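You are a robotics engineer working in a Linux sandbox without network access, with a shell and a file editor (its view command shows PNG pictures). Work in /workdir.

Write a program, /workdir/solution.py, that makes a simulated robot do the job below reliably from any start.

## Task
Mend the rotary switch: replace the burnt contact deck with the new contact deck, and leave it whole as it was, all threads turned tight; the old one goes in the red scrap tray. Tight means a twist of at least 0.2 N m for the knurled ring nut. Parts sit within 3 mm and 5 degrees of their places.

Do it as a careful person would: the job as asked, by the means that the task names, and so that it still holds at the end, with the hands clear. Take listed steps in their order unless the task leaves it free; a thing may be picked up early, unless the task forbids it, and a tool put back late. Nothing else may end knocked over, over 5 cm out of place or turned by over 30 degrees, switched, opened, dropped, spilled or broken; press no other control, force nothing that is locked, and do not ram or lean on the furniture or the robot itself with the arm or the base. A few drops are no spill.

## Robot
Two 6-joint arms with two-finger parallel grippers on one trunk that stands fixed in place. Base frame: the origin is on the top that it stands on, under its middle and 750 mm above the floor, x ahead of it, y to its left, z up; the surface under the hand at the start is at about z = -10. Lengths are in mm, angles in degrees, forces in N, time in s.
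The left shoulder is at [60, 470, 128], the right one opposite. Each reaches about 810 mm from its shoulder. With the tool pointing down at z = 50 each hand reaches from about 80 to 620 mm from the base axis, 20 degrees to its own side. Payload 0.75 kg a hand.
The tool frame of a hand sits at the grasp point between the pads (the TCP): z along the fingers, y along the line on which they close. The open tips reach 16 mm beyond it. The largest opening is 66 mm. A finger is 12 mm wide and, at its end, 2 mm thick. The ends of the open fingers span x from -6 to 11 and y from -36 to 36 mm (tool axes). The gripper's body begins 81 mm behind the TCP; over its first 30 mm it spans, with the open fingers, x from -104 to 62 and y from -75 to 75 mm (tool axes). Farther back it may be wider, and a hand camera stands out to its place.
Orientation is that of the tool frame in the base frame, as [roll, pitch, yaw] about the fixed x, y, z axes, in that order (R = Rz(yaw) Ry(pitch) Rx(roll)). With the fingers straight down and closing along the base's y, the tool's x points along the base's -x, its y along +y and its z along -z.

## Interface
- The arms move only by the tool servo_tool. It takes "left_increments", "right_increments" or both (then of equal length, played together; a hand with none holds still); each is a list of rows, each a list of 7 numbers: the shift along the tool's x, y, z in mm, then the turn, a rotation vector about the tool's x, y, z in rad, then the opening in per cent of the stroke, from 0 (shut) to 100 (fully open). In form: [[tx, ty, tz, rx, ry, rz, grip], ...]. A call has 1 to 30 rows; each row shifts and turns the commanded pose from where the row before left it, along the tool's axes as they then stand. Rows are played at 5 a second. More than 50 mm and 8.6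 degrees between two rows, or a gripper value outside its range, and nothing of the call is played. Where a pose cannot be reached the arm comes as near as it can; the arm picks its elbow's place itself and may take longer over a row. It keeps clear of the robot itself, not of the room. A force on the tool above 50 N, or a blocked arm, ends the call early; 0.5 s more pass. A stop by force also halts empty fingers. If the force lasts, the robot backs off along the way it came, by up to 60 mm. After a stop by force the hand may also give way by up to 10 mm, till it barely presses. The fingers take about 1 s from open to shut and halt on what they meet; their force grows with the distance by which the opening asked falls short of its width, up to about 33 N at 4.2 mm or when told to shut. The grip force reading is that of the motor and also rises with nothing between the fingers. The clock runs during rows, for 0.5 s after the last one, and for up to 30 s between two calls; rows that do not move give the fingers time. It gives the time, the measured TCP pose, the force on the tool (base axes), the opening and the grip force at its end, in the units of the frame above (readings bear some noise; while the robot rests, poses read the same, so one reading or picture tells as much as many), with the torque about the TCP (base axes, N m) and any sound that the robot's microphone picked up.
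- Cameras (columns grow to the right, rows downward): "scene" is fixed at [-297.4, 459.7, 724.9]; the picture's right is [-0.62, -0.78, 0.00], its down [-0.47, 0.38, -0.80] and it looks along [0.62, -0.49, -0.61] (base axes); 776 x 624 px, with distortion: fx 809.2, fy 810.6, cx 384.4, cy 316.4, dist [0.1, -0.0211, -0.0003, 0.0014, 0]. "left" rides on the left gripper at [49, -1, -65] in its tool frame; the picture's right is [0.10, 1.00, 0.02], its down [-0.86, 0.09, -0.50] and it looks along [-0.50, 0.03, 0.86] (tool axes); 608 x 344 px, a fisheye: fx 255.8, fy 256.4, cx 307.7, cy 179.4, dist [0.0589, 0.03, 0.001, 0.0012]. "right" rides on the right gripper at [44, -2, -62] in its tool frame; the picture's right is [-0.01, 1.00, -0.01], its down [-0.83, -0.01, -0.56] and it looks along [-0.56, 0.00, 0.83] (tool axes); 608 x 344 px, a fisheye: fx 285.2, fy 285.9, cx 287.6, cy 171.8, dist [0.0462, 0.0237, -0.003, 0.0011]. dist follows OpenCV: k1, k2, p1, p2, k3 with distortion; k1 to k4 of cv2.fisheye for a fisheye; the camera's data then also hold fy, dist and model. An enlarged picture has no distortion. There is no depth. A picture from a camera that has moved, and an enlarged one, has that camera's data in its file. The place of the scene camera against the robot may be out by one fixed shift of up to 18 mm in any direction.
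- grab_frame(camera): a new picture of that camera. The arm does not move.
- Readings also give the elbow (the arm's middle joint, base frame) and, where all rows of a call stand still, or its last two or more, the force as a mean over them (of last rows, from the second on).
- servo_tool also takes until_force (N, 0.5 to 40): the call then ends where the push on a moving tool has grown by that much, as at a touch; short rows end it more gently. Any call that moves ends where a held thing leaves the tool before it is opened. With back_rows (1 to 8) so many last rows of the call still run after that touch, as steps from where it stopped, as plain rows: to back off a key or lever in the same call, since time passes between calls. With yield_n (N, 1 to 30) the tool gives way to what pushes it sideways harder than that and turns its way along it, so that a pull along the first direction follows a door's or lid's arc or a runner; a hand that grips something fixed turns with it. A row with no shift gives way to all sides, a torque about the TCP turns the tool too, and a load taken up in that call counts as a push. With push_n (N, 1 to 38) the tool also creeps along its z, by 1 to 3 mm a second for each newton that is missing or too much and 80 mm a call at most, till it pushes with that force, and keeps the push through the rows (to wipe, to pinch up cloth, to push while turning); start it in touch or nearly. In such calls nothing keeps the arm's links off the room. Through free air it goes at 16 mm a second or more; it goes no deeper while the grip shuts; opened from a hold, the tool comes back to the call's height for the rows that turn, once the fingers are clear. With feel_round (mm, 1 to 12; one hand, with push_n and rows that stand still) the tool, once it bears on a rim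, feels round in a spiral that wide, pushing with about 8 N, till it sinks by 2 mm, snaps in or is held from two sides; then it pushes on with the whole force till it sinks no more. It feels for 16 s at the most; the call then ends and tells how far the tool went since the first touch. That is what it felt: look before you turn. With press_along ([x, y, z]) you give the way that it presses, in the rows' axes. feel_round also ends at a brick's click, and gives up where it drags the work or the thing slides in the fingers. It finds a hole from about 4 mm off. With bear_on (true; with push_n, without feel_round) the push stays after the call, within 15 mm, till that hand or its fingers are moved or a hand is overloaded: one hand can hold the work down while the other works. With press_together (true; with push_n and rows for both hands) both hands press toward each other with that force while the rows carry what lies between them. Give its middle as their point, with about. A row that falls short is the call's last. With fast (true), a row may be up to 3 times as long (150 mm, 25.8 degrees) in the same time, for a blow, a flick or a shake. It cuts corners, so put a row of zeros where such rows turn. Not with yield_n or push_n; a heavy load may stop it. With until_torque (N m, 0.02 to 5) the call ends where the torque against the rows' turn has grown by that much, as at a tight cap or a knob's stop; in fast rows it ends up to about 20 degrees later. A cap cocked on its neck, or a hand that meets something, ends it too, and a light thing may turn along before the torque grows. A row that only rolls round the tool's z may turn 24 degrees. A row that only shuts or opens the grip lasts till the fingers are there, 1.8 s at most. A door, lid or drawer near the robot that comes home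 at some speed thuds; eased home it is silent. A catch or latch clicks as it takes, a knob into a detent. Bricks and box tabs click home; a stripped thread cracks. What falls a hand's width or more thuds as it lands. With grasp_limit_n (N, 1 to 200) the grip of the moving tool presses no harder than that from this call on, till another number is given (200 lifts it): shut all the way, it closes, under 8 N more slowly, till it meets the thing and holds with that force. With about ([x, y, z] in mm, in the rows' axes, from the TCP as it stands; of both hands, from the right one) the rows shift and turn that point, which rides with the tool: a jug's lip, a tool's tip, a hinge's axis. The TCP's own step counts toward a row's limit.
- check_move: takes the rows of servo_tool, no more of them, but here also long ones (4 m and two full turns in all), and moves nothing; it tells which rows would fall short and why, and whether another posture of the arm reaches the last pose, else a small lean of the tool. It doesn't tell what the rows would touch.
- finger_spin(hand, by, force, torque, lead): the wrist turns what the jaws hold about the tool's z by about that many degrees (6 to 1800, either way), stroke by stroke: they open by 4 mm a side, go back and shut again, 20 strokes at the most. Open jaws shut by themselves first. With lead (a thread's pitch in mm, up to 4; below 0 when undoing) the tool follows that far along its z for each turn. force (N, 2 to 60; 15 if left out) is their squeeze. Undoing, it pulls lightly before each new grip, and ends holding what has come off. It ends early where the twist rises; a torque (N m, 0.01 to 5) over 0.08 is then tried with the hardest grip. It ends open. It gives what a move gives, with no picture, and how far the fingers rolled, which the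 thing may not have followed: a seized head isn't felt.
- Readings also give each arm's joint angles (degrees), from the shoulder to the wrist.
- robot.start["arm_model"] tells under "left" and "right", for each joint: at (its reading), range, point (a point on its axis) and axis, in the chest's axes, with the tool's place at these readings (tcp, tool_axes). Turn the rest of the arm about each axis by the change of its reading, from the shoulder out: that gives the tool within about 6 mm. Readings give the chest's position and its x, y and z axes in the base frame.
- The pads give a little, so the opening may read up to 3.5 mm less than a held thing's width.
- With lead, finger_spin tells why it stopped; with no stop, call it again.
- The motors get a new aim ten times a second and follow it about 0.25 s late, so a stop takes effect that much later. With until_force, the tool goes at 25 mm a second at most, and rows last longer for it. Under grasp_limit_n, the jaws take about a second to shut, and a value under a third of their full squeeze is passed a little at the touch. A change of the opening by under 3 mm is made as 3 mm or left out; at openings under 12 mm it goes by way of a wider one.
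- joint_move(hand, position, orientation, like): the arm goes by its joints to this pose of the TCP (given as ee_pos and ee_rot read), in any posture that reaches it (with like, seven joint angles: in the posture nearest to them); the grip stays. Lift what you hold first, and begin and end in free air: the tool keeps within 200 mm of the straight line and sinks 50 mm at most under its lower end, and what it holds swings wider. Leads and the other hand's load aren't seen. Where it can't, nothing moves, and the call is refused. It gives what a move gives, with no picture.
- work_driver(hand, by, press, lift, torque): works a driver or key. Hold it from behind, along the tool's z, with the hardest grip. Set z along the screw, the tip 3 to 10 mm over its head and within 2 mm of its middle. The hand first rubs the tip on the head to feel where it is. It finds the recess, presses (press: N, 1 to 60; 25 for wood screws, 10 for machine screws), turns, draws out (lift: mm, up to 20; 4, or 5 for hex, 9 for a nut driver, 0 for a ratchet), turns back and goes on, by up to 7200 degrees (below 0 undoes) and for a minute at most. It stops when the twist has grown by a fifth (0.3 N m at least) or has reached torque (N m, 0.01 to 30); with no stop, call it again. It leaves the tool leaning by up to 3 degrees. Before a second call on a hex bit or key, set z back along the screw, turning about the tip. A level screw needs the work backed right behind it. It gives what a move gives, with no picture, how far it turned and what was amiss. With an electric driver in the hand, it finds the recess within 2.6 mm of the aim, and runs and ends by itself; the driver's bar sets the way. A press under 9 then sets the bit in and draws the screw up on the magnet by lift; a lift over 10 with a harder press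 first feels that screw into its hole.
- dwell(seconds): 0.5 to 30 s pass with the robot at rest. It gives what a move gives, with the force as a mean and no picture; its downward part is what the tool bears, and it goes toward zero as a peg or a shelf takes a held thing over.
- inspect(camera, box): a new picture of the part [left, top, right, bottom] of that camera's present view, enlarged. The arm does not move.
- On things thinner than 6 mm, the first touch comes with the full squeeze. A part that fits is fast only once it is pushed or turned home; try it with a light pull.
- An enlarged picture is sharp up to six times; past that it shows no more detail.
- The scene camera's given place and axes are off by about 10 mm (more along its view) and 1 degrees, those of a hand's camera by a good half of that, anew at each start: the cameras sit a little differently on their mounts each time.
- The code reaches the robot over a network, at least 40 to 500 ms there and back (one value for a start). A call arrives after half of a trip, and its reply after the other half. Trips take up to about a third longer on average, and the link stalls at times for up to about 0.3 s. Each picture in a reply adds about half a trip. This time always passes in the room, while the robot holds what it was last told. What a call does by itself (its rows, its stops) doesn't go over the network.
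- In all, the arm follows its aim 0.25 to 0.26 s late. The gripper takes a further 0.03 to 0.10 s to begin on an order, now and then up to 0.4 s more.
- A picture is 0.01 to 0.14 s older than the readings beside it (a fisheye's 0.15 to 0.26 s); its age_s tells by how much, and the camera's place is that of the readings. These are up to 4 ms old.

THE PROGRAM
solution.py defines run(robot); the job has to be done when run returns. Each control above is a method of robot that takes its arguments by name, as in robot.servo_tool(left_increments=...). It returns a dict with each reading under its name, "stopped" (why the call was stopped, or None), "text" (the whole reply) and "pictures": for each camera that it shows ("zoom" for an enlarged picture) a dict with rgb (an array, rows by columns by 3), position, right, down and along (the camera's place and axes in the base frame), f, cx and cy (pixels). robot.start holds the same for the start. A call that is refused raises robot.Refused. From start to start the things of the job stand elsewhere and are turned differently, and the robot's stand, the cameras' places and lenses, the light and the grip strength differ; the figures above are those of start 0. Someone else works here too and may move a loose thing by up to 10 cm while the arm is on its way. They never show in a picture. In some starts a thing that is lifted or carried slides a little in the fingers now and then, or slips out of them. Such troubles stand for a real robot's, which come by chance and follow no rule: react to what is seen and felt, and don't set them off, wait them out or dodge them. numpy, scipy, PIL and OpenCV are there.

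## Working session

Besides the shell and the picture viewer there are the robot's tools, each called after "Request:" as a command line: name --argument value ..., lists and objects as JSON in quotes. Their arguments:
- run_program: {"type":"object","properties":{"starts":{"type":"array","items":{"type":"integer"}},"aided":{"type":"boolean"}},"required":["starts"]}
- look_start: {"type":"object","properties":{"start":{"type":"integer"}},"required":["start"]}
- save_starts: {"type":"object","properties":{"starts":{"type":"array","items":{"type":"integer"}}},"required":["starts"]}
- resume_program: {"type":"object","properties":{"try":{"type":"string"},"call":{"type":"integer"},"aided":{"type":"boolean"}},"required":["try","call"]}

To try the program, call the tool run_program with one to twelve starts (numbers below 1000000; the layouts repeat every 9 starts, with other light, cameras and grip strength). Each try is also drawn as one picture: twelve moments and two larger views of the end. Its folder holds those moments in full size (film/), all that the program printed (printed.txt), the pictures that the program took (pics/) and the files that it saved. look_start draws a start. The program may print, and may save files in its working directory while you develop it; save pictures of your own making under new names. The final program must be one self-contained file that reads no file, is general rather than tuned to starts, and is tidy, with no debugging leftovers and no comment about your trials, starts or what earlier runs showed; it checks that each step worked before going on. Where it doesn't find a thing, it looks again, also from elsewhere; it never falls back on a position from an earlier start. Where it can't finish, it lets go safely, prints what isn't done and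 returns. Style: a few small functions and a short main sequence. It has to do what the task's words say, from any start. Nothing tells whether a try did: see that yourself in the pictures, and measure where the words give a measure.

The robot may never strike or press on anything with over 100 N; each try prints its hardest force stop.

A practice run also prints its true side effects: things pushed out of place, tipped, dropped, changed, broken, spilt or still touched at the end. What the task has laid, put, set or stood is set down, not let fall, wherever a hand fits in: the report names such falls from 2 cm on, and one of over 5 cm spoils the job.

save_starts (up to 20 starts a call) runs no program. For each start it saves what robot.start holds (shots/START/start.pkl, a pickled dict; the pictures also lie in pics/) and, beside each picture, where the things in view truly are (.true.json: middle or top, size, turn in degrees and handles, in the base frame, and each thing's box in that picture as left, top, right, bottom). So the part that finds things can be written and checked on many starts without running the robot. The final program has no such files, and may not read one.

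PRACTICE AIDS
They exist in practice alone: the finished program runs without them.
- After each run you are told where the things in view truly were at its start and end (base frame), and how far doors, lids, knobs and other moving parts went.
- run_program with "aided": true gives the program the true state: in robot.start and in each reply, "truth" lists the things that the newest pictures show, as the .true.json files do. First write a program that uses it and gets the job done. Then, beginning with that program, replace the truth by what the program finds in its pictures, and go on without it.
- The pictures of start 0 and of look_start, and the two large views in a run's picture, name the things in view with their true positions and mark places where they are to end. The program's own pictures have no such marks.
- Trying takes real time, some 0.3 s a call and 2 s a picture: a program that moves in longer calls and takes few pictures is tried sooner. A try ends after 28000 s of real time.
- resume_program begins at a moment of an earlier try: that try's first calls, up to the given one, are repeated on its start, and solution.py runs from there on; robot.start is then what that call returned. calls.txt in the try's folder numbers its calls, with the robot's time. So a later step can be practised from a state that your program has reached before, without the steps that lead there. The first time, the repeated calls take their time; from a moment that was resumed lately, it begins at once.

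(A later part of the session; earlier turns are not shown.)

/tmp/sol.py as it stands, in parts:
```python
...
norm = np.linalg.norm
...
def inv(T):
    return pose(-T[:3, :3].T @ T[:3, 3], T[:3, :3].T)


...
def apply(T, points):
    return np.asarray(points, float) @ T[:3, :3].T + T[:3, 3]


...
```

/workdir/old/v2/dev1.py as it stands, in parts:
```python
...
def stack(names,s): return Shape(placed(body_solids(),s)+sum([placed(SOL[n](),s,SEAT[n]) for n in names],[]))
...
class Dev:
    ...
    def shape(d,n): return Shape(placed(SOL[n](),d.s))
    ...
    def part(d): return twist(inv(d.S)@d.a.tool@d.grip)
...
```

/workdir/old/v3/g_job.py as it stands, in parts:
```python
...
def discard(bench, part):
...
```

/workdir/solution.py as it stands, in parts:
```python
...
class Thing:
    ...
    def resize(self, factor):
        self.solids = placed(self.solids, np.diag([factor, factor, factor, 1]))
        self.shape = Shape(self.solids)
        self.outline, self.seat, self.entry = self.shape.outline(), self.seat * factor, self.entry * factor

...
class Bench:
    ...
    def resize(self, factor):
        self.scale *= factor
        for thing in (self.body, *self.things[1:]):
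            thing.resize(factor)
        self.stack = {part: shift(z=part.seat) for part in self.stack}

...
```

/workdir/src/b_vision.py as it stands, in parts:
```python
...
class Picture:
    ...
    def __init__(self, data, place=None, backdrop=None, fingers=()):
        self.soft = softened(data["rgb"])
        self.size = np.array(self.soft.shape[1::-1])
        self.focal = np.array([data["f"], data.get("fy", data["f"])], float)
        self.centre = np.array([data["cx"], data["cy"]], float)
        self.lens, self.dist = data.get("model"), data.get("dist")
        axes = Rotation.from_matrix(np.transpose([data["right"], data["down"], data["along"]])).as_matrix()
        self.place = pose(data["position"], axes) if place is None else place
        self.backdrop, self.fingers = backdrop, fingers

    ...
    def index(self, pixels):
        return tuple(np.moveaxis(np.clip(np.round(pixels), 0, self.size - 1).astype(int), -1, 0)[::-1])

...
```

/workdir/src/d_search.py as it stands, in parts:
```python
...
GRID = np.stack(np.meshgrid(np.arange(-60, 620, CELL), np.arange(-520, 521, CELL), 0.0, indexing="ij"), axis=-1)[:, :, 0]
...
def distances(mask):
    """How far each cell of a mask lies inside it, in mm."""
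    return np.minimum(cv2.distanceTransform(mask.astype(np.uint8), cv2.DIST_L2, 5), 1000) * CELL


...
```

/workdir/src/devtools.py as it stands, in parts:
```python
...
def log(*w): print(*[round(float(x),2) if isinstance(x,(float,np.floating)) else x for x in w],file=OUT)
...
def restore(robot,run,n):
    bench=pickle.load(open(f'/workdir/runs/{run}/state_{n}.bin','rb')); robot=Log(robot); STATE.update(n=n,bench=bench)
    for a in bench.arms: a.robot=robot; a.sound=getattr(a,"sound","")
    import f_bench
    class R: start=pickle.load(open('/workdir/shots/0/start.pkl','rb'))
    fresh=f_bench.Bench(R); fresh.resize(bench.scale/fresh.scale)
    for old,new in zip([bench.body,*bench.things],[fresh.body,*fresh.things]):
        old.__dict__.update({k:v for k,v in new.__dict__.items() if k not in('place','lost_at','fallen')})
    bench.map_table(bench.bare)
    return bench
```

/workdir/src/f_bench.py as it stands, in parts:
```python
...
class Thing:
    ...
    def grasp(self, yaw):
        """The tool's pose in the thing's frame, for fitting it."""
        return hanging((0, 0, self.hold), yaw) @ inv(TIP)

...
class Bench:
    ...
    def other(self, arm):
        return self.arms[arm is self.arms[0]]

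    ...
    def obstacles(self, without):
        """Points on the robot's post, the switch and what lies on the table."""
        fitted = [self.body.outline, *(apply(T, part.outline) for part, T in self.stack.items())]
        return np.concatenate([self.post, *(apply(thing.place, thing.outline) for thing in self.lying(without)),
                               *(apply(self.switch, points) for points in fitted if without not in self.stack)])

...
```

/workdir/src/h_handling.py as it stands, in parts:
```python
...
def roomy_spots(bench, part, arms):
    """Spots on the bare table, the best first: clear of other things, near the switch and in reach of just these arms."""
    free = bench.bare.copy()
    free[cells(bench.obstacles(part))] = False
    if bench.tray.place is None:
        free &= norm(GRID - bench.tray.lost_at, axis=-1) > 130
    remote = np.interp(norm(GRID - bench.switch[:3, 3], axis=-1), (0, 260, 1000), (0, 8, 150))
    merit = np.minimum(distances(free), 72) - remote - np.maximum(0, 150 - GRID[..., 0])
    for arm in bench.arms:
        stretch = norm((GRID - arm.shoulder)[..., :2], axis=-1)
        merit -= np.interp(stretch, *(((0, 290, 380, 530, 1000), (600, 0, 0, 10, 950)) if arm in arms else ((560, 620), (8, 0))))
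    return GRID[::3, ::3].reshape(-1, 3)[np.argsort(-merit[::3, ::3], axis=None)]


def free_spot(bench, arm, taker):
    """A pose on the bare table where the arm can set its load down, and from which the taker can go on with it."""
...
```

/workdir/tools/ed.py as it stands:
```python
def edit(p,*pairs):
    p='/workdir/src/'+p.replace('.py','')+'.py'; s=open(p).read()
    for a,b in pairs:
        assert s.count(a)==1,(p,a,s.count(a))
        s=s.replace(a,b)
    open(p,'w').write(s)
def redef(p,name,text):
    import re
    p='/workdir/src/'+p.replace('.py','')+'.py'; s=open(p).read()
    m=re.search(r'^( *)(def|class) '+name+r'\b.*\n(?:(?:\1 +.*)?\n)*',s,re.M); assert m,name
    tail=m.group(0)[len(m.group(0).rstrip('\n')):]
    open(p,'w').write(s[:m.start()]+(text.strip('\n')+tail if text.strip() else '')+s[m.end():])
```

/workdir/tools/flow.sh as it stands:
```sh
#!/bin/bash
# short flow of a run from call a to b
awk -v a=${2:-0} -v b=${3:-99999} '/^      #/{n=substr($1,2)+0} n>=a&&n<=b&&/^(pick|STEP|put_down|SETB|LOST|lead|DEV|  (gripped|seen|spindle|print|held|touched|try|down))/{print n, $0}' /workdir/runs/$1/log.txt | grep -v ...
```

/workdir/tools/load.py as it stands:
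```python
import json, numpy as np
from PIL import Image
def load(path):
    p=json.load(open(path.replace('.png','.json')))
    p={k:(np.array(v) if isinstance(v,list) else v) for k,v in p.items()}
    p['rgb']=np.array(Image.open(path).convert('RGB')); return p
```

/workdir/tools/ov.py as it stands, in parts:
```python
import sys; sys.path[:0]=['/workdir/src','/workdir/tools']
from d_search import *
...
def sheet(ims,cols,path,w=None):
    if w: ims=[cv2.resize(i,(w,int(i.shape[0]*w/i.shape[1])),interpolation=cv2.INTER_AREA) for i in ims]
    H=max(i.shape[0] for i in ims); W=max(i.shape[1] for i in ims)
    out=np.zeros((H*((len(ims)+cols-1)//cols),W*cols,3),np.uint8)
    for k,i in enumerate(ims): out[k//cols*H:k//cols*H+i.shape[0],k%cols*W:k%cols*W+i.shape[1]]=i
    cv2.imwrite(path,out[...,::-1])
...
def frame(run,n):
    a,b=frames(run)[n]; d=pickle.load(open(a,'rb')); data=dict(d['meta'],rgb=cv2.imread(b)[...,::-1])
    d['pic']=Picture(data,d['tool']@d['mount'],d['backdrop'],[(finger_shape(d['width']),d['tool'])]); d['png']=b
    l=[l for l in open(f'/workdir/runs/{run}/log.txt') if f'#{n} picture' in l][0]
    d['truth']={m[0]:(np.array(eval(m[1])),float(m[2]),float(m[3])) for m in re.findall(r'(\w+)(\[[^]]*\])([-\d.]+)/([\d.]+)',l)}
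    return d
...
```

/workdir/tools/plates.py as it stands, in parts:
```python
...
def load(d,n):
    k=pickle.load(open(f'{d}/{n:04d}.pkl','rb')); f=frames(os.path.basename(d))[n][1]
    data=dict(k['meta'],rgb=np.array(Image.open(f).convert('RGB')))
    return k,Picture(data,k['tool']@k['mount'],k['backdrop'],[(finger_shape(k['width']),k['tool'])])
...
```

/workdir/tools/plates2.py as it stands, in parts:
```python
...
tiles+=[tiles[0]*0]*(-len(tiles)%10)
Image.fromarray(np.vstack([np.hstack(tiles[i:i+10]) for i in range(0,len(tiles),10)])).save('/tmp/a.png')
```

Request:
run_program --starts '[300,301,302,303,304,305,306,307,308,309,310,311]'

```text
start 300: the program ran to its end; ended at 972 s after 754 calls; force stops 0; side effects: none; picture: runs/072_start300/film.png
truly, at the start (base frame, mm): new contact deck middle [114.0, -14.0, 5.0], turned -70.0 degrees; scale plate middle [305.0, 25.0, 65.0], turned -102.0 degrees; knurled ring nut middle [305.0, 25.0, 75.0], turned 155.0 degrees; pointer knob middle [306.0, 25.0, 94.0], turned -102.0 degrees; burnt contact deck middle [305.0, 25.0, 54.0], turned -102.0 degrees; red scrap tray top [335.0, -136.0, 2.0], turned -99.0 degrees; red scrap tray middle [335.0, -136.0, 10.0], turned -99.0 degrees; switch leaflet middle [592.0, 64.0, 121.0], turned -100.0 degrees
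truly, at the end (base frame, mm): new contact deck middle [305.0, 24.0, 54.0], turned -103.0 degrees; scale plate middle [305.0, 25.0, 65.0], turned -103.0 degrees; knurled ring nut middle [305.0, 25.0, 75.0], turned 128.0 degrees; pointer knob middle [306.0, 25.0, 94.0], turned -102.0 degrees; burnt contact deck middle [335.0, -141.0, 9.0], turned 171.0 degrees; red scrap tray top [335.0, -136.0, 2.0], turned -99.0 degrees; red scrap tray middle [335.0, -136.0, 10.0], turned -99.0 degrees; switch leaflet middle [592.0, 64.0, 121.0], turned -100.0 degrees
Setback in trying to put on the new deck: the new deck calls for another grasp.
The ring nut took a twist of 0.63 N m.
The switch is mended.

start 301: the program ran to its end; ended at 1107 s after 735 calls; force stops 0; side effects: none; picture: runs/072_start301/film.png
truly, at the start (base frame, mm): new contact deck middle [176.0, -25.0, 2.0], turned -53.0 degrees; scale plate middle [240.0, 93.0, 66.0], turned -76.0 degrees; knurled ring nut middle [240.0, 93.0, 77.0], turned 163.0 degrees; pointer knob middle [240.0, 94.0, 97.0], turned -76.0 degrees; burnt contact deck middle [240.0, 93.0, 54.0], turned -76.0 degrees; red scrap tray top [369.0, -160.0, -2.0], turned -91.0 degrees; switch leaflet middle [440.0, 226.0, 132.0], turned -71.0 degrees; red scrap tray middle [369.0, -160.0, 5.0], turned -91.0 degrees
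truly, at the end (base frame, mm): new contact deck middle [240.0, 93.0, 54.0], turned -76.0 degrees; scale plate middle [240.0, 93.0, 66.0], turned -76.0 degrees; knurled ring nut middle [240.0, 93.0, 76.0], turned -180.0 degrees; pointer knob middle [240.0, 94.0, 97.0], turned -77.0 degrees; burnt contact deck middle [367.0, -170.0, 6.0], turned 178.0 degrees; red scrap tray top [369.0, -160.0, -2.0], turned -91.0 degrees; switch leaflet middle [440.0, 226.0, 132.0], turned -71.0 degrees; red scrap tray middle [369.0, -160.0, 5.0], turned -91.0 degrees
The ring nut took a twist of 0.41 N m.
The switch is mended.

start 302: the program ran to its end; ended at 938 s after 734 calls; force stops 0; side effects: none; picture: runs/072_start302/film.png
truly, at the start (base frame, mm): new contact deck middle [133.0, -4.0, 2.0], turned -87.0 degrees; scale plate middle [298.0, 71.0, 64.0], turned -86.0 degrees; knurled ring nut middle [298.0, 71.0, 75.0], turned -127.0 degrees; pointer knob middle [298.0, 71.0, 94.0], turned -86.0 degrees; burnt contact deck middle [298.0, 71.0, 52.0], turned -86.0 degrees; red scrap tray top [392.0, -260.0, -2.0], turned -68.0 degrees; red scrap tray middle [392.0, -260.0, 5.0], turned -68.0 degrees; switch leaflet middle [498.0, 184.0, 132.0], turned -69.0 degrees
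truly, at the end (base frame, mm): new contact deck middle [298.0, 71.0, 52.0], turned -86.0 degrees; scale plate middle [298.0, 71.0, 64.0], turned -86.0 degrees; knurled ring nut middle [298.0, 71.0, 74.0], turned -31.0 degrees; pointer knob middle [298.0, 71.0, 94.0], turned -86.0 degrees; burnt contact deck middle [387.0, -262.0, 6.0], turned -159.0 degrees; red scrap tray top [392.0, -260.0, -2.0], turned -68.0 degrees; red scrap tray middle [392.0, -260.0, 5.0], turned -68.0 degrees; switch leaflet middle [498.0, 184.0, 132.0], turned -69.0 degrees
The ring nut took a twist of 0.47 N m.
The switch is mended.

start 303: the program ran to its end; ended at 1412 s after 852 calls; force stops 0; side effects: none; picture: runs/072_start303/film.png
truly, at the start (base frame, mm): new contact deck middle [200.0, -138.0, 4.0], turned -80.0 degrees; scale plate middle [310.0, 11.0, 64.0], turned -101.0 degrees; knurled ring nut middle [310.0, 11.0, 73.0], turned 38.0 degrees; pointer knob middle [311.0, 11.0, 93.0], turned -101.0 degrees; burnt contact deck middle [310.0, 11.0, 52.0], turned -101.0 degrees; red scrap tray top [435.0, -273.0, 0.0], turned -128.0 degrees; switch leaflet middle [477.0, 76.0, 134.0], turned -100.0 degrees; red scrap tray middle [435.0, -273.0, 8.0], turned -128.0 degrees
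truly, at the end (base frame, mm): new contact deck middle [310.0, 10.0, 52.0], turned -102.0 degrees; scale plate middle [311.0, 10.0, 64.0], turned -101.0 degrees; knurled ring nut middle [310.0, 11.0, 73.0], turned -168.0 degrees; pointer knob middle [311.0, 11.0, 93.0], turned -101.0 degrees; burnt contact deck middle [438.0, -273.0, 8.0], turned 143.0 degrees; red scrap tray top [435.0, -273.0, 0.0], turned -128.0 degrees; red scrap tray middle [435.0, -273.0, 8.0], turned -128.0 degrees; switch leaflet middle [477.0, 76.0, 134.0], turned -100.0 degrees
Setback in trying to put on the new deck: the new deck is not where it was.
The ring nut took a twist of 0.42 N m.
The switch is mended.

start 304: the program ran to its end; ended at 1161 s after 740 calls; force stops 0; side effects: none; picture: runs/072_start304/film.png
truly, at the start (base frame, mm): new contact deck middle [119.0, -58.0, 4.0], turned -100.0 degrees; scale plate middle [326.0, 17.0, 65.0], turned -100.0 degrees; knurled ring nut middle [326.0, 17.0, 76.0], turned 168.0 degrees; pointer knob middle [327.0, 17.0, 94.0], turned -100.0 degrees; burnt contact deck middle [326.0, 17.0, 53.0], turned -100.0 degrees; red scrap tray top [364.0, -237.0, 0.0], turned -105.0 degrees; switch leaflet middle [506.0, 65.0, 134.0], turned -98.0 degrees; red scrap tray middle [364.0, -237.0, 8.0], turned -105.0 degrees
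truly, at the end (base frame, mm): new contact deck middle [326.0, 18.0, 53.0], turned -100.0 degrees; scale plate middle [326.0, 18.0, 65.0], turned -100.0 degrees; knurled ring nut middle [326.0, 17.0, 74.0], turned -77.0 degrees; pointer knob middle [327.0, 17.0, 94.0], turned -99.0 degrees; burnt contact deck middle [361.0, -239.0, 8.0], turned 164.0 degrees; red scrap tray top [364.0, -237.0, 0.0], turned -105.0 degrees; red scrap tray middle [364.0, -237.0, 8.0], turned -105.0 degrees; switch leaflet middle [506.0, 65.0, 134.0], turned -98.0 degrees
The ring nut took a twist of 0.48 N m.
The switch is mended.

start 305: the program ran to its end; ended at 1040 s after 818 calls; force stops 0; side effects: none; picture: runs/072_start305/film.png
truly, at the start (base frame, mm): new contact deck middle [248.0, -45.0, 1.0], turned -114.0 degrees; scale plate middle [292.0, 84.0, 61.0], turned -87.0 degrees; knurled ring nut middle [292.0, 84.0, 72.0], turned -58.0 degrees; pointer knob middle [293.0, 84.0, 90.0], turned -87.0 degrees; burnt contact deck middle [292.0, 84.0, 49.0], turned -87.0 degrees; red scrap tray top [411.0, -163.0, -3.0], turned -88.0 degrees; switch leaflet middle [485.0, 187.0, 122.0], turned -78.0 degrees; red scrap tray middle [411.0, -163.0, 5.0], turned -88.0 degrees
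truly, at the end (base frame, mm): new contact deck middle [292.0, 83.0, 49.0], turned -87.0 degrees; scale plate middle [292.0, 83.0, 61.0], turned -87.0 degrees; knurled ring nut middle [292.0, 84.0, 70.0], turned -6.0 degrees; pointer knob middle [293.0, 84.0, 90.0], turned -87.0 degrees; burnt contact deck middle [412.0, -159.0, 5.0], turned -178.0 degrees; red scrap tray top [411.0, -163.0, -3.0], turned -88.0 degrees; red scrap tray middle [411.0, -163.0, 5.0], turned -88.0 degrees; switch leaflet middle [485.0, 187.0, 122.0], turned -78.0 degrees
Setback in trying to put on the new deck: stopped in row 1 (left hand): the held thing left the tool; the commanded pose is now the measured one.
The ring nut took a twist of 0.36 N m.
The switch is mended.

start 306: the program ran to its end; ended at 940 s after 734 calls; force stops 0; side effects: none; picture: runs/072_start306/film.png
truly, at the start (base frame, mm): new contact deck middle [193.0, -26.0, -2.0], turned -24.0 degrees; scale plate middle [300.0, 106.0, 60.0], turned -82.0 degrees; knurled ring nut middle [300.0, 106.0, 71.0], turned -3.0 degrees; pointer knob middle [301.0, 106.0, 90.0], turned -82.0 degrees; burnt contact deck middle [300.0, 106.0, 48.0], turned -82.0 degrees; red scrap tray top [287.0, -186.0, -6.0], turned -86.0 degrees; red scrap tray middle [287.0, -186.0, 1.0], turned -86.0 degrees; switch leaflet middle [494.0, 223.0, 114.0], turned -85.0 degrees
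truly, at the end (base frame, mm): new contact deck middle [300.0, 105.0, 48.0], turned -83.0 degrees; scale plate middle [301.0, 105.0, 60.0], turned -83.0 degrees; knurled ring nut middle [300.0, 106.0, 69.0], turned 30.0 degrees; pointer knob middle [301.0, 106.0, 90.0], turned -82.0 degrees; burnt contact deck middle [287.0, -185.0, 2.0], turned -179.0 degrees; red scrap tray top [287.0, -186.0, -6.0], turned -86.0 degrees; red scrap tray middle [287.0, -186.0, 1.0], turned -86.0 degrees; switch leaflet middle [494.0, 223.0, 114.0], turned -85.0 degrees
The ring nut took a twist of 0.59 N m.
The switch is mended.

start 307: the program ran to its end; ended at 1026 s after 712 calls; force stops 0; side effects: none; picture: runs/072_start307/film.png
truly, at the start (base frame, mm): new contact deck middle [185.0, -53.0, 2.0], turned -48.0 degrees; scale plate middle [296.0, 90.0, 61.0], turned -84.0 degrees; knurled ring nut middle [296.0, 90.0, 72.0], turned -5.0 degrees; pointer knob middle [297.0, 90.0, 90.0], turned -84.0 degrees; burnt contact deck middle [296.0, 90.0, 50.0], turned -84.0 degrees; red scrap tray top [277.0, -198.0, -2.0], turned -100.0 degrees; switch leaflet middle [552.0, 61.0, 122.0], turned -89.0 degrees; red scrap tray middle [277.0, -198.0, 6.0], turned -100.0 degrees
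truly, at the end (base frame, mm): new contact deck middle [295.0, 90.0, 50.0], turned -84.0 degrees; scale plate middle [295.0, 90.0, 61.0], turned -84.0 degrees; knurled ring nut middle [296.0, 90.0, 71.0], turned -21.0 degrees; pointer knob middle [297.0, 90.0, 90.0], turned -84.0 degrees; burnt contact deck middle [272.0, -196.0, 5.0], turned 170.0 degrees; red scrap tray top [277.0, -198.0, -2.0], turned -100.0 degrees; red scrap tray middle [277.0, -198.0, 6.0], turned -100.0 degrees; switch leaflet middle [552.0, 61.0, 122.0], turned -89.0 degrees
The ring nut took a twist of 0.39 N m.
The switch is mended.

start 308: the program ran to its end; ended at 997 s after 780 calls; force stops 0; side effects: none; picture: runs/072_start308/film.png
truly, at the start (base frame, mm): new contact deck middle [242.0, -172.0, -1.0], turned -74.0 degrees; scale plate middle [307.0, -19.0, 60.0], turned -104.0 degrees; knurled ring nut middle [307.0, -19.0, 70.0], turned -162.0 degrees; pointer knob middle [308.0, -19.0, 89.0], turned -104.0 degrees; burnt contact deck middle [307.0, -19.0, 48.0], turned -104.0 degrees; red scrap tray top [246.0, -361.0, -5.0], turned -79.0 degrees; red scrap tray middle [246.0, -361.0, 2.0], turned -79.0 degrees; switch leaflet middle [533.0, 47.0, 132.0], turned -95.0 degrees
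truly, at the end (base frame, mm): new contact deck middle [307.0, -19.0, 48.0], turned -104.0 degrees; scale plate middle [307.0, -18.0, 60.0], turned -103.0 degrees; knurled ring nut middle [307.0, -19.0, 69.0], turned 25.0 degrees; pointer knob middle [308.0, -19.0, 89.0], turned -104.0 degrees; burnt contact deck middle [236.0, -359.0, 3.0], turned -169.0 degrees; red scrap tray top [246.0, -361.0, -5.0], turned -79.0 degrees; red scrap tray middle [246.0, -361.0, 2.0], turned -79.0 degrees; switch leaflet middle [533.0, 47.0, 132.0], turned -95.0 degrees
The ring nut took a twist of 0.34 N m.
The switch is mended.

start 309: the program ran to its end; ended at 1159 s after 769 calls; force stops 0; side effects: none; picture: runs/072_start309/film.png
truly, at the start (base frame, mm): new contact deck middle [114.0, -14.0, 5.0], turned -70.0 degrees; scale plate middle [305.0, 25.0, 65.0], turned -102.0 degrees; knurled ring nut middle [305.0, 25.0, 75.0], turned 155.0 degrees; pointer knob middle [306.0, 25.0, 94.0], turned -102.0 degrees; burnt contact deck middle [305.0, 25.0, 54.0], turned -102.0 degrees; red scrap tray top [335.0, -136.0, 2.0], turned -99.0 degrees; red scrap tray middle [335.0, -136.0, 10.0], turned -99.0 degrees; switch leaflet middle [592.0, 64.0, 121.0], turned -100.0 degrees
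truly, at the end (base frame, mm): new contact deck middle [305.0, 24.0, 54.0], turned -102.0 degrees; scale plate middle [305.0, 26.0, 65.0], turned -100.0 degrees; knurled ring nut middle [305.0, 25.0, 75.0], turned -144.0 degrees; pointer knob middle [306.0, 25.0, 94.0], turned -102.0 degrees; burnt contact deck middle [336.0, -139.0, 9.0], turned 170.0 degrees; red scrap tray top [335.0, -136.0, 2.0], turned -99.0 degrees; red scrap tray middle [335.0, -136.0, 10.0], turned -99.0 degrees; switch leaflet middle [592.0, 64.0, 121.0], turned -100.0 degrees
The ring nut took a twist of 0.36 N m.
The switch is mended.

start 310: the program ran to its end; ended at 1084 s after 768 calls; force stops 0; side effects: none; picture: runs/072_start310/film.png
truly, at the start (base frame, mm): new contact deck middle [176.0, -25.0, 2.0], turned -53.0 degrees; scale plate middle [240.0, 93.0, 66.0], turned -76.0 degrees; knurled ring nut middle [240.0, 93.0, 77.0], turned 163.0 degrees; pointer knob middle [240.0, 94.0, 97.0], turned -76.0 degrees; burnt contact deck middle [240.0, 93.0, 54.0], turned -76.0 degrees; red scrap tray top [369.0, -160.0, -2.0], turned -91.0 degrees; switch leaflet middle [440.0, 226.0, 132.0], turned -71.0 degrees; red scrap tray middle [369.0, -160.0, 5.0], turned -91.0 degrees
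truly, at the end (base frame, mm): new contact deck middle [239.0, 94.0, 54.0], turned -77.0 degrees; scale plate middle [240.0, 93.0, 66.0], turned -77.0 degrees; knurled ring nut middle [240.0, 93.0, 76.0], turned 136.0 degrees; pointer knob middle [240.0, 94.0, 97.0], turned -77.0 degrees; burnt contact deck middle [366.0, -168.0, 6.0], turned 178.0 degrees; red scrap tray top [369.0, -160.0, -2.0], turned -91.0 degrees; switch leaflet middle [440.0, 226.0, 132.0], turned -71.0 degrees; red scrap tray middle [369.0, -160.0, 5.0], turned -91.0 degrees
Setback in trying to scrap the burnt deck: something lies under the burnt deck.
The ring nut took a twist of 0.38 N m.
The switch is mended.

start 311: the program ran to its end; ended at 1025 s after 797 calls; force stops 0; side effects: none; picture: runs/072_start311/film.png
truly, at the start (base frame, mm): new contact deck middle [133.0, -4.0, 2.0], turned -87.0 degrees; scale plate middle [298.0, 71.0, 64.0], turned -86.0 degrees; knurled ring nut middle [298.0, 71.0, 75.0], turned -127.0 degrees; pointer knob middle [298.0, 71.0, 94.0], turned -86.0 degrees; burnt contact deck middle [298.0, 71.0, 52.0], turned -86.0 degrees; red scrap tray top [392.0, -260.0, -2.0], turned -68.0 degrees; switch leaflet middle [498.0, 184.0, 132.0], turned -69.0 degrees; red scrap tray middle [392.0, -260.0, 5.0], turned -68.0 degrees
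truly, at the end (base frame, mm): new contact deck middle [298.0, 71.0, 52.0], turned -86.0 degrees; scale plate middle [298.0, 71.0, 64.0], turned -86.0 degrees; knurled ring nut middle [298.0, 71.0, 74.0], turned -40.0 degrees; pointer knob middle [298.0, 71.0, 94.0], turned -87.0 degrees; burnt contact deck middle [386.0, -262.0, 6.0], turned -159.0 degrees; red scrap tray top [392.0, -260.0, -2.0], turned -68.0 degrees; red scrap tray middle [392.0, -260.0, 5.0], turned -68.0 degrees; switch leaflet middle [498.0, 184.0, 132.0], turned -69.0 degrees
Setback in trying to scrap the burnt deck: the burnt deck clings to the fingers.
The ring nut took a twist of 0.39 N m.
The switch is mended.
```

```bash
cd /workdir; head -5 runs/072_start311/calls.txt | cut -c1-250; ls runs/072_start311 ; ls runs/072_start311/pics | head -5; ls runs/072_start311/pics | wc -l; grep -l "clings\|lies under" runs/0[5-7]*/printed.txt
```

```text
1 2.2 s servo_tool
2 3.2 s servo_tool
3 4.3 s dwell
4 4.4 s grab_frame
5 5.6 s servo_tool
calls.txt
film
film.png
pics
printed.txt
solution.py
000_left.json
000_left.png
000_right.json
000_right.png
000_scene.json
194
runs/052_start126/printed.txt
runs/057_start147/printed.txt
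runs/072_start310/printed.txt
runs/072_start311/printed.txt
```

View /workdir/runs/072_start311/film.png

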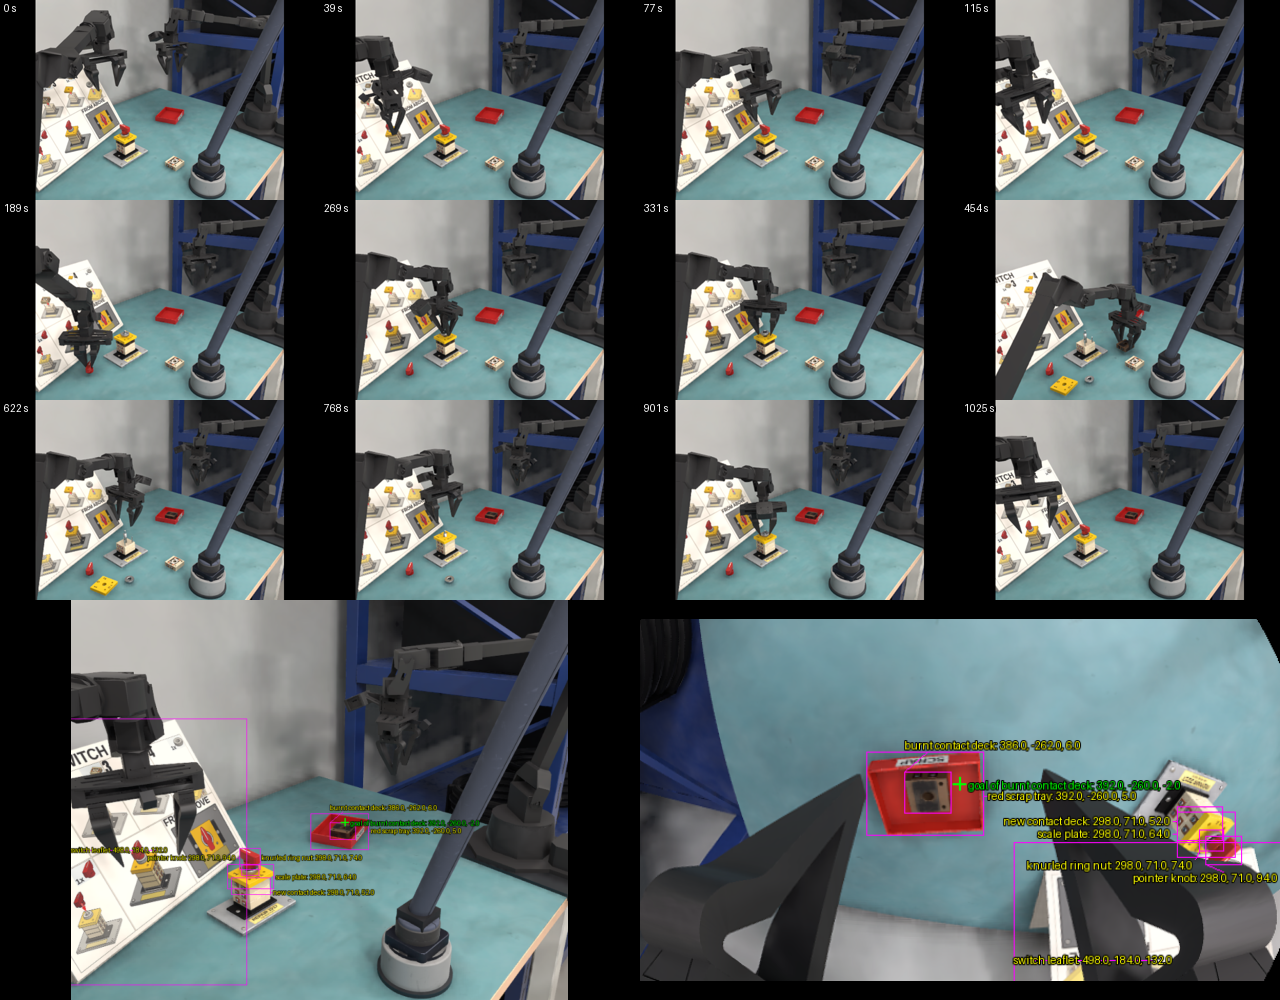

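```bash
cd /workdir; cmp solution.py old/v11/solution_built.py && cmp solution.py runs/072_start311/solution.py && echo same; python - <<'EOF'
import sys; sys.path.insert(0,'/workdir/tools')
from ov import *
ims=[]
for s,a in ((300,50),(303,46),(305,54),(310,42),(311,42)):
    P=sorted([f for f in glob.glob(f'runs/072_start{s}/pics/*.png') if '/000_' not in f],key=lambda f:int(f.split('/')[-1].split('_')[0]))
    print(s,len(P))
    for i in range(a,a+11):
        im=cv2.resize(cv2.imread(P[i])[...,::-1],(140,140),interpolation=cv2.INTER_AREA).copy(); cv2.putText(im,f'{s}:{i}',(2,12),0,0.4,(255,255,255),1); ims.append(im)
sheet(ims,11,'/tmp/a.png')
EOF
```

```text
same
300 90
303 96
305 94
310 93
311 94
```

View /tmp/a.png

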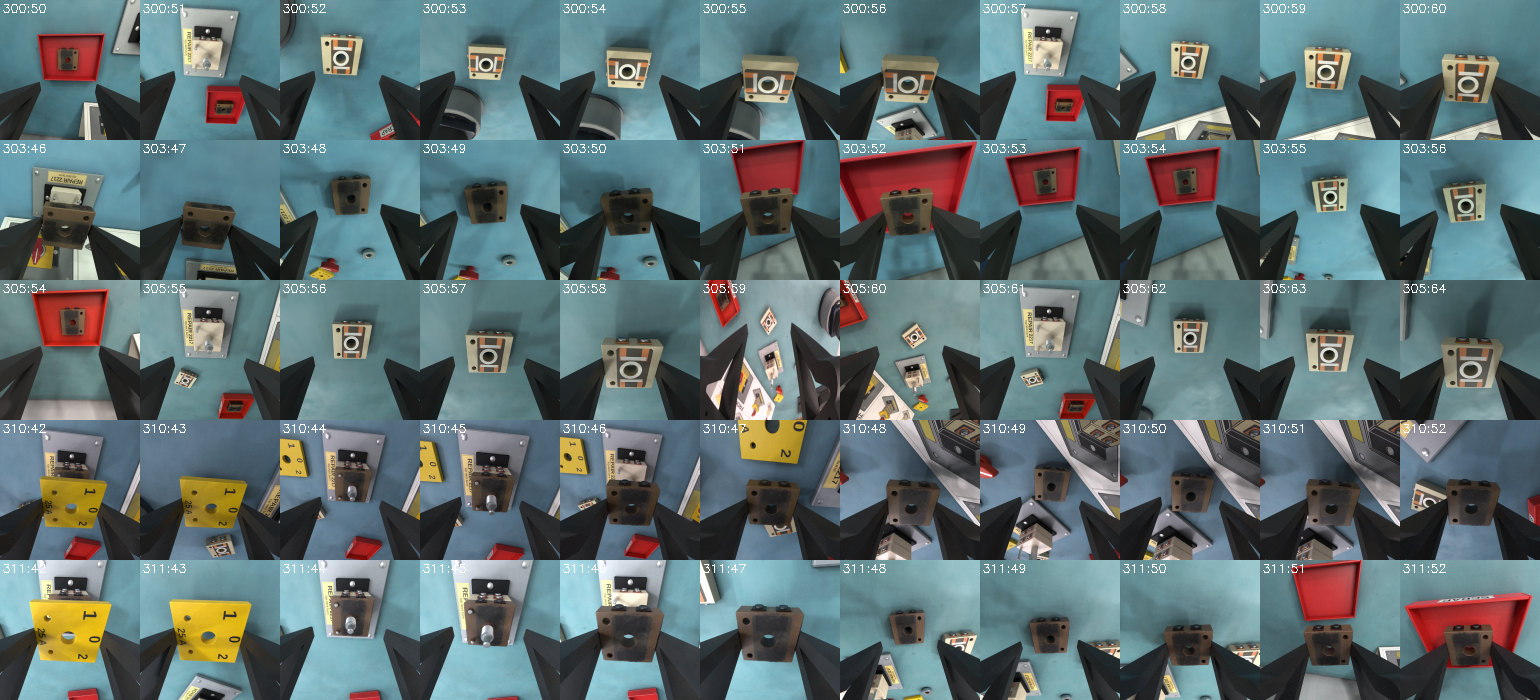

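```bash
cd /workdir; python - <<'EOF'
import sys; sys.path.insert(0,'/workdir/tools')
from ov import *
ims=[]
for s,a in ((303,57),(311,52)):
    P=sorted([f for f in glob.glob(f'runs/072_start{s}/pics/*.png') if '/000_' not in f],key=lambda f:int(f.split('/')[-1].split('_')[0]))
    for i in range(a,a+8):
        im=cv2.resize(cv2.imread(P[i])[...,::-1],(190,170),interpolation=cv2.INTER_AREA).copy(); cv2.putText(im,f'{s}:{i}',(2,12),0,0.4,(255,255,255),1); ims.append(im)
F=sorted(glob.glob('runs/072_start310/film/*.png')); print([f.split('/')[-1] for f in F])
for f in [F[0]]+F[2:9]:
    im=cv2.imread(f)[...,::-1]; h,w=im.shape[:2]; im=cv2.resize(im[int(h*.48):,int(w*.25):int(w*.72)],(190,170),interpolation=cv2.INTER_AREA).copy(); cv2.putText(im,'310 '+f.split('/')[-1][:-4],(2,12),0,0.4,(0,0,255),1); ims.append(im)
sheet(ims,8,'/tmp/a.png')
EOF
```

```text
['00_0s.png', '01_35s.png', '02_68s.png', '03_116s.png', '04_193s.png', '05_269s.png', '06_374s.png', '07_514s.png', '08_666s.png', '09_824s.png', '10_966s.png', '11_1084s.png']
```

View /tmp/a.png

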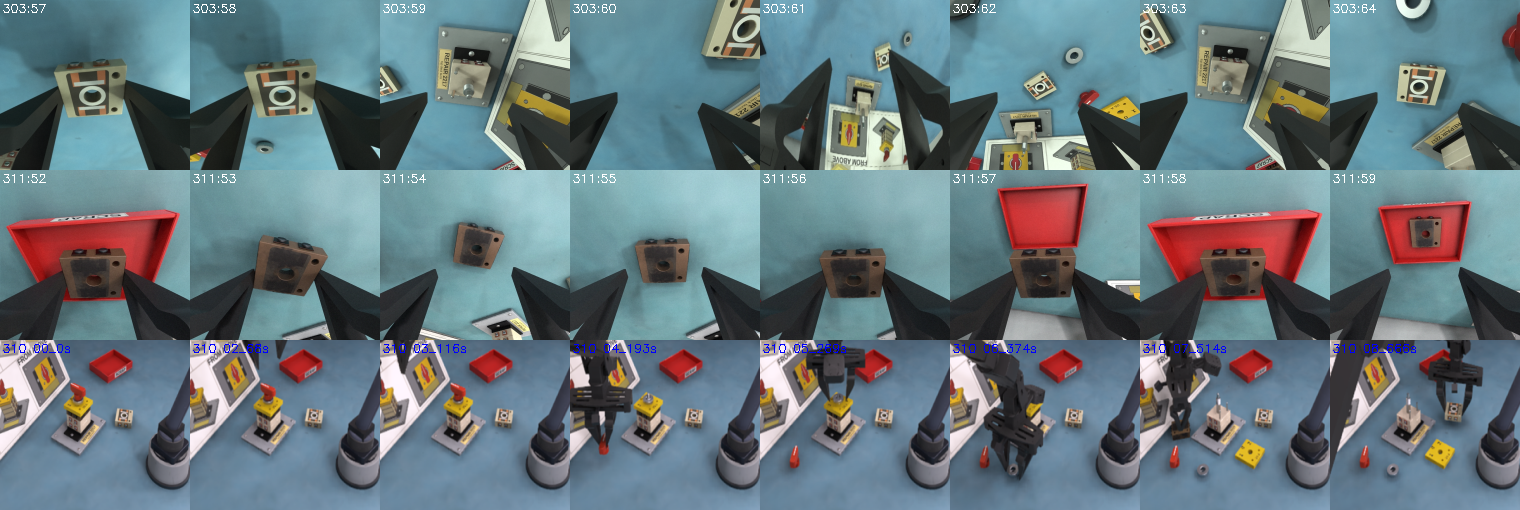

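```bash
cd /workdir; cat > /tmp/t15.py <<'EOF'
import sys,json; sys.path.insert(0,'/workdir/tools')
from ov import *
import devtools
P=sorted([f for f in glob.glob('runs/072_start310/pics/*.png') if '/000_' not in f],key=lambda f:int(f.split('/')[-1].split('_')[0]))
for i in (43,47,48,52):
    j=json.load(open(P[i][:-3]+'json')); print(i,P[i].split('/')[-1],np.array(j['position'])+88*np.array(j['along']))
for run in sorted(glob.glob('runs/0[67]*_start*/log.txt')):
    run=run.split('/')[1]
    if int(run.split('start')[1])%9!=4: continue
    print(run,[re.sub(r' +',' ',l[9:l.index('[')+16]) for l in open(f'runs/{run}/log.txt') if l.startswith('put_down')][:6])
run='071_start256'
n=[int(l.split()[0]) for l in __import__('subprocess').run(['tools/flow.sh',run],capture_output=True,text=True).stdout.split('\n') if 'STEP scrap' in l][0]
b=pickle.load(open(f'runs/{run}/state_{n}.bin','rb')); arm=b.worker; b.stack.pop(b.burnt); b.burnt.place=None; arm.load=b.burnt; arm.grip=inv(b.burnt.grasp(0))
print({t.name:t.place[:2,3] for t in b.things if t.place is not None})
spots=roomy_spots(b,b.burnt,b.arms); O=b.obstacles(b.burnt)
for r in range(14): print(r,spots[r*r][:2],round(norm((O-spots[r*r])[:,:2],axis=1).min()),end='; ')
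print(free_spot(b,arm,b.other(arm))[:3,3])
EOF
python /tmp/t15.py
```

```text
43 318_zoom.png [125.77  78.9   35.06]
47 361_zoom.png [151.97  19.85  40.58]
48 376_zoom.png [320.66 166.65  43.83]
52 412_zoom.png [247.29 -36.28  61.56]
061_start202 ['left knob [ 239.37 236.62', 'left ring nut [167.99 200. ', 'left scale plate [144.01 68. ', 'left burnt deck [300.02 -4. ', 'right burnt deck [ 368.87 -169.29']
062_start202 []
063_start202 []
064_start220 ['left knob [ 215.55 224.76', 'left ring nut [144.01 188. ', 'left scale plate [144.01 32. ', 'left burnt deck [263.95 -16.01 ', 'right burnt deck [ 364.58 -172.22']
064_start229 ['left knob [ 239.37 236.62', 'left ring nut [167.99 200. ', 'left scale plate [168. 200. ', 'left burnt deck [144.07 44.02 ', 'right burnt deck [ 367.27 -170.56', 'left scale plate [167.99 199.99 ']
066_start229 ['left ring nut [164.19 198.98 ', 'left ring nut [168. 199.99 ']
068_start229 ['left ring nut [162.6 198.55 ', 'left ring nut [166.39 199.57 ', 'left ring nut [167.99 199.97 ']
069_start202 []
070_start247 ['left knob [ 239.38 236.63', 'left ring nut [168. 200. ', 'left scale plate [228. 188. ', 'left burnt deck [144.04 44.01 ', 'right burnt deck [ 239.98 -135.97', 'right burnt deck [ 366.88 -170.13']
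071_start256 ['left knob [ 239.38 236.63', 'left ring nut [168. 200. 0. ', 'left scale plate [144.03 44.01 ', 'left burnt deck [252.07 -27.98 ', 'right burnt deck [ 366.39 -170.68', 'left scale plate [144. 44. ']
{'scrap tray': array([ 369.64, -176.  ]), 'new deck': array([173.16, -44.22]), 'scale plate': array([142.86,  51.76]), 'ring nut': array([166.48, 204.69]), 'knob': array([236.54, 237.44])}
0 [240. -28.] 39; 1 [252. -28.] 50; 2 [264. -16.] 49; 3 [288. -16.] 55; 4 [192.   8.] 18; 5 [204.  -4.] 24; 6 [240. -40.] 34; 7 [156.  32.] 6; 8 [324. -16.] 64; 9 [168. -28.] 2; 10 [156. -52.] 5; 11 [168.  56.] 3; 12 [108. -64.] 40; 13 [108.   8.] 17; [252. -28.   0.]
```

```bash
cd /workdir; cat tools/synth.py
```

```text
"""Plan the whole job on made-up layouts; report the worst costs."""
from ov import *
import h_handling as H
class R: start=pickle.load(open('/workdir/shots/0/start.pkl','rb'))
def inside(P,hx,hy):
    q=np.abs(apply(inv(P),GRID)); return (q[...,0]<hx)&(q[...,1]<hy)
def layout(rng):
    while True:
        S=shift(rng.uniform(220,365),rng.uniform(-70,130))@spin(rng.uniform(-112,-68))
        D=shift(rng.uniform(100,290),rng.uniform(-220,20))@spin(rng.uniform(-180,180))
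        T=shift(rng.uniform(220,470),rng.uniform(-390,-110))@spin(rng.uniform(-135,-55))
        L=S@shift(rng.uniform(-120,40),rng.uniform(160,290))@spin(rng.uniform(-12,18))
        m=[inside(S,64,50),inside(D,30,30),inside(T,66,52),inside(L,220,100),norm(GRID,axis=-1)<75]
        if (np.sum(m,axis=0)>1).any() or norm((D-S)[:2,3])<125 or norm((D-T)[:2,3])<150: continue
        return S,D,T,L,m
def trial(seed):
    rng=np.random.default_rng(seed); S,D,T,L,m=layout(rng)
    b=Bench(R); b.switch=S; b.deck.place=D; b.tray.place=T
    for a in b.arms: a.offset=np.array([0,0,10.]); a.reading=a.as_read(home(a))
    bases=(GRID[...,0]<190)&(np.abs(GRID[...,1])>345)
    b.map_table(~(m[0]|inside(D,25,25)|m[2]|inside(L@shift(0,100),230,200)|(norm(GRID,axis=-1)<55)|bases))
    arm=b.worker=min(b.arms,key=lambda a:norm(S[:3,3]-a.shoulder)); out=[]
    def pick(bench,p,g):
        out.append((g.cost,f'pick {p.name} {g.arm.side[0]} t{tilt_of(p.place@g.pose@DOWN):.0f}')); g.arm.reading=g.arm.as_read(p.place@g.pose); b.stack.pop(p,None); p.place=None; g.arm.load,g.arm.grip=p,inv(g.pose)
    def put_down(bench,a,P):
        p=a.load; out.append((b.strain(a,P@inv(a.grip),p,P),f'down {p.name} {P[:2,3].round()}')); p.place=P; a.load=None
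    H.pick,H.put_down=pick,put_down
    try:
        for p in (b.knob,b.nut,b.plate):
            p.place=b.switch@b.stack[p]; pick(b,p,fitting_grasp(b,arm,p,p.place)); H.set_aside(b,arm,arm)
        p=b.burnt; p.place=b.switch@b.stack[p]; a=min(b.arms,key=lambda a:norm(T[:3,3]-a.shoulder))
        pick(b,p,H.make_ready(b,a,p))
        over=min((hanging((0,0,0),y) for y in (90,270)),key=lambda X:abs(a.roll_at(T@X)))
        tray=b.tray.place; b.tray.place=None
        put_down(b,a,shift(*T[:2,3],4)@spin(yaw_of(T@over@a.grip))); b.tray.place=tray
        for p in (b.deck,b.plate,b.nut,b.knob):
            pick(b,p,H.make_ready(b,arm,p)); b.stack[p]=shift(z=p.seat); arm.load=None
    except Trouble as e: out.append((999,str(e)))
    f=lambda P:f'{P[0,3]:.0f},{P[1,3]:.0f},{yaw_of(P):.0f}'
    return f'{seed} S {f(S)} D {f(D)} T {f(T)} L {f(inv(S)@L)} {arm.side[0]} n{len(out)} '+' | '.join(f'{c:.1f} {t}' for c,t in out if c>3)
if __name__=='__main__':
    from multiprocessing import Pool
    with Pool(2) as P:
        for l in P.imap(trial,range(int(sys.argv[1]),int(sys.argv[2]))): print(l,flush=True)
```

```bash
cd /workdir/tools; python - <<'EOF'
s=open('synth.py').read()
s=s.replace("        p=a.load; out.append((b.strain","        p=a.load\n        if b.tray.place is not None:\n            from scipy.spatial import cKDTree; gaps.append(cKDTree(b.obstacles(p)[:,:2]).query(apply(P,p.outline)[:,:2])[0].min())\n        out.append((b.strain")
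s=s.replace("; out=[]","; out=[]; gaps=[]").replace("n{len(out)} '","n{len(out)} gap {min(gaps):.0f} '")
open('synth.py','w').write(s)
EOF
export OMP_NUM_THREADS=1 OPENBLAS_NUM_THREADS=1; time timeout 280 python synth.py 0 100 > /tmp/s_old.txt
python - <<'EOF'
from ed import *
edit('h_handling',("    merit = np.minimum(distances(free), 72) - remote - np.maximum(0, 150 - GRID[..., 0])\n",
"    room = np.minimum(distances(free), 72) - 20 * np.maximum(0, part.shape.radius + 12 - distances(free))\n    merit = room - remote - np.maximum(0, 150 - GRID[..., 0])\n"))
EOF
timeout 280 python synth.py 0 100 > /tmp/s_new.txt; for f in old new; do echo $f $(wc -l < /tmp/s_$f.txt); grep -oE "gap [0-9]+" /tmp/s_$f.txt | cut -d' ' -f2 | sort -n | head -20 | paste -sd' '; grep -oE " n[0-9]+" /tmp/s_$f.txt | sort | uniq -c | paste -sd' '; grep -E "pick|down|999" /tmp/s_$f.txt | cut -c1-170 | tail -8; done
```

```text
old 100
1 1 2 2 5 9 20 21 22 23 23 23 24 28 28 28 29 29 31 31
     22  n12      47  n14      31  n16
61 S 303,61,-101 D 188,-201,122 T 225,-384,-60 L 35,272,9 l n16 gap 43 84.2 down burnt deck [ 225. -384.]
64 S 357,35,-109 D 161,-14,-150 T 466,-215,-123 L -115,214,5 l n14 gap 28 3.3 down burnt deck [ 466. -215.]
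65 S 321,-37,-103 D 270,-189,18 T 221,-389,-64 L -118,218,16 r n12 gap 39 121.0 down burnt deck [ 221. -389.]
74 S 309,125,-77 D 104,-183,145 T 245,-333,-114 L -63,211,1 l n16 gap 34 21.5 down burnt deck [ 245. -333.]
76 S 256,93,-98 D 117,-101,36 T 234,-359,-122 L -101,185,-8 l n14 gap 36 47.2 down burnt deck [ 234. -359.]
92 S 307,-55,-97 D 163,-211,129 T 229,-389,-84 L -113,180,-6 r n12 gap 40 110.3 down burnt deck [ 229. -389.]
97 S 318,16,-89 D 286,-177,89 T 228,-376,-107 L -10,283,-7 l n14 gap 53 61.9 down burnt deck [ 228. -376.]
99 S 283,55,-86 D 214,-63,4 T 268,-371,-115 L -105,175,-4 l n14 gap 23 19.6 down burnt deck [ 268. -371.]
new 100
15 18 19 20 20 22 23 23 23 24 24 25 25 28 28 29 29 29 31 31
     22  n12      47  n14      31  n16
61 S 303,61,-101 D 188,-201,122 T 225,-384,-60 L 35,272,9 l n16 gap 43 84.2 down burnt deck [ 225. -384.]
64 S 357,35,-109 D 161,-14,-150 T 466,-215,-123 L -115,214,5 l n14 gap 28 3.3 down burnt deck [ 466. -215.]
65 S 321,-37,-103 D 270,-189,18 T 221,-389,-64 L -118,218,16 r n12 gap 39 121.0 down burnt deck [ 221. -389.]
74 S 309,125,-77 D 104,-183,145 T 245,-333,-114 L -63,211,1 l n16 gap 34 21.5 down burnt deck [ 245. -333.]
76 S 256,93,-98 D 117,-101,36 T 234,-359,-122 L -101,185,-8 l n14 gap 36 47.2 down burnt deck [ 234. -359.]
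92 S 307,-55,-97 D 163,-211,129 T 229,-389,-84 L -113,180,-6 r n12 gap 40 110.3 down burnt deck [ 229. -389.]
97 S 318,16,-89 D 286,-177,89 T 228,-376,-107 L -10,283,-7 l n14 gap 53 61.9 down burnt deck [ 228. -376.]
99 S 283,55,-86 D 214,-63,4 T 268,-371,-115 L -105,175,-4 l n14 gap 23 19.6 down burnt deck [ 268. -371.]
real	2m39.432s
user	5m14.018s
sys	0m0.110s
```

```bash
cd /workdir; grep -n "room = " src/h_handling.py; cat > tools/nudges.py <<'EOF'
"""Things whose true place changed between two pictures while another part was being handled."""
import glob,re,sys,numpy as np
KEY={'ring nut':'nut','knob':'knob','scale plate':'plat','new deck':'deck','burnt deck':'burnt'}
for f in sorted(sum((glob.glob(f'/workdir/runs/{a}_*/log.txt') for a in sys.argv[1:]),[])):
    last={}; cur=None; handled=set(); out=[]
    for l in open(f,errors='replace'):
        m=re.match(r'(?:pick|put_down) \w+ (\D+?) [-\d\[]',l)
        if m: cur=KEY[m[1]]
        if l.startswith('STEP'):
            for k,v in KEY.items():
                if k in l: cur=v
        handled.add(cur)
        if ' picture' in l and l.startswith('      #'):
            for m in re.findall(r'(\w+)(\[[^]]*\])([-\d.]+)/',l):
                p=np.array(eval(m[1]))
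                if m[0] in last and m[0] not in handled and np.linalg.norm((p-last[m[0]])[:2])>2.3: out.append(f"{l.split()[0]} {m[0]} {np.linalg.norm(p-last[m[0]]):.0f}mm (at {cur})")
                last[m[0]]=p; handled.discard(m[0])
    if out: print(f.split('/')[-2],'; '.join(out[:6]))
EOF
python tools/nudges.py 045 047 055 057 064 070 071
```

```text
51:    room = np.minimum(distances(free), 72) - 20 * np.maximum(0, part.shape.radius + 12 - distances(free))
047_start6006 #339 tray 3mm (at burnt)
064_start221 #463 tray 21mm (at burnt); #485 tray 21mm (at burnt); #490 tray 121mm (at burnt); #494 tray 147mm (at burnt); #509 tray 22mm (at burnt)
070_start244 #425 tray 3mm (at burnt)
070_start247 #310 knob 9mm (at burnt)
```

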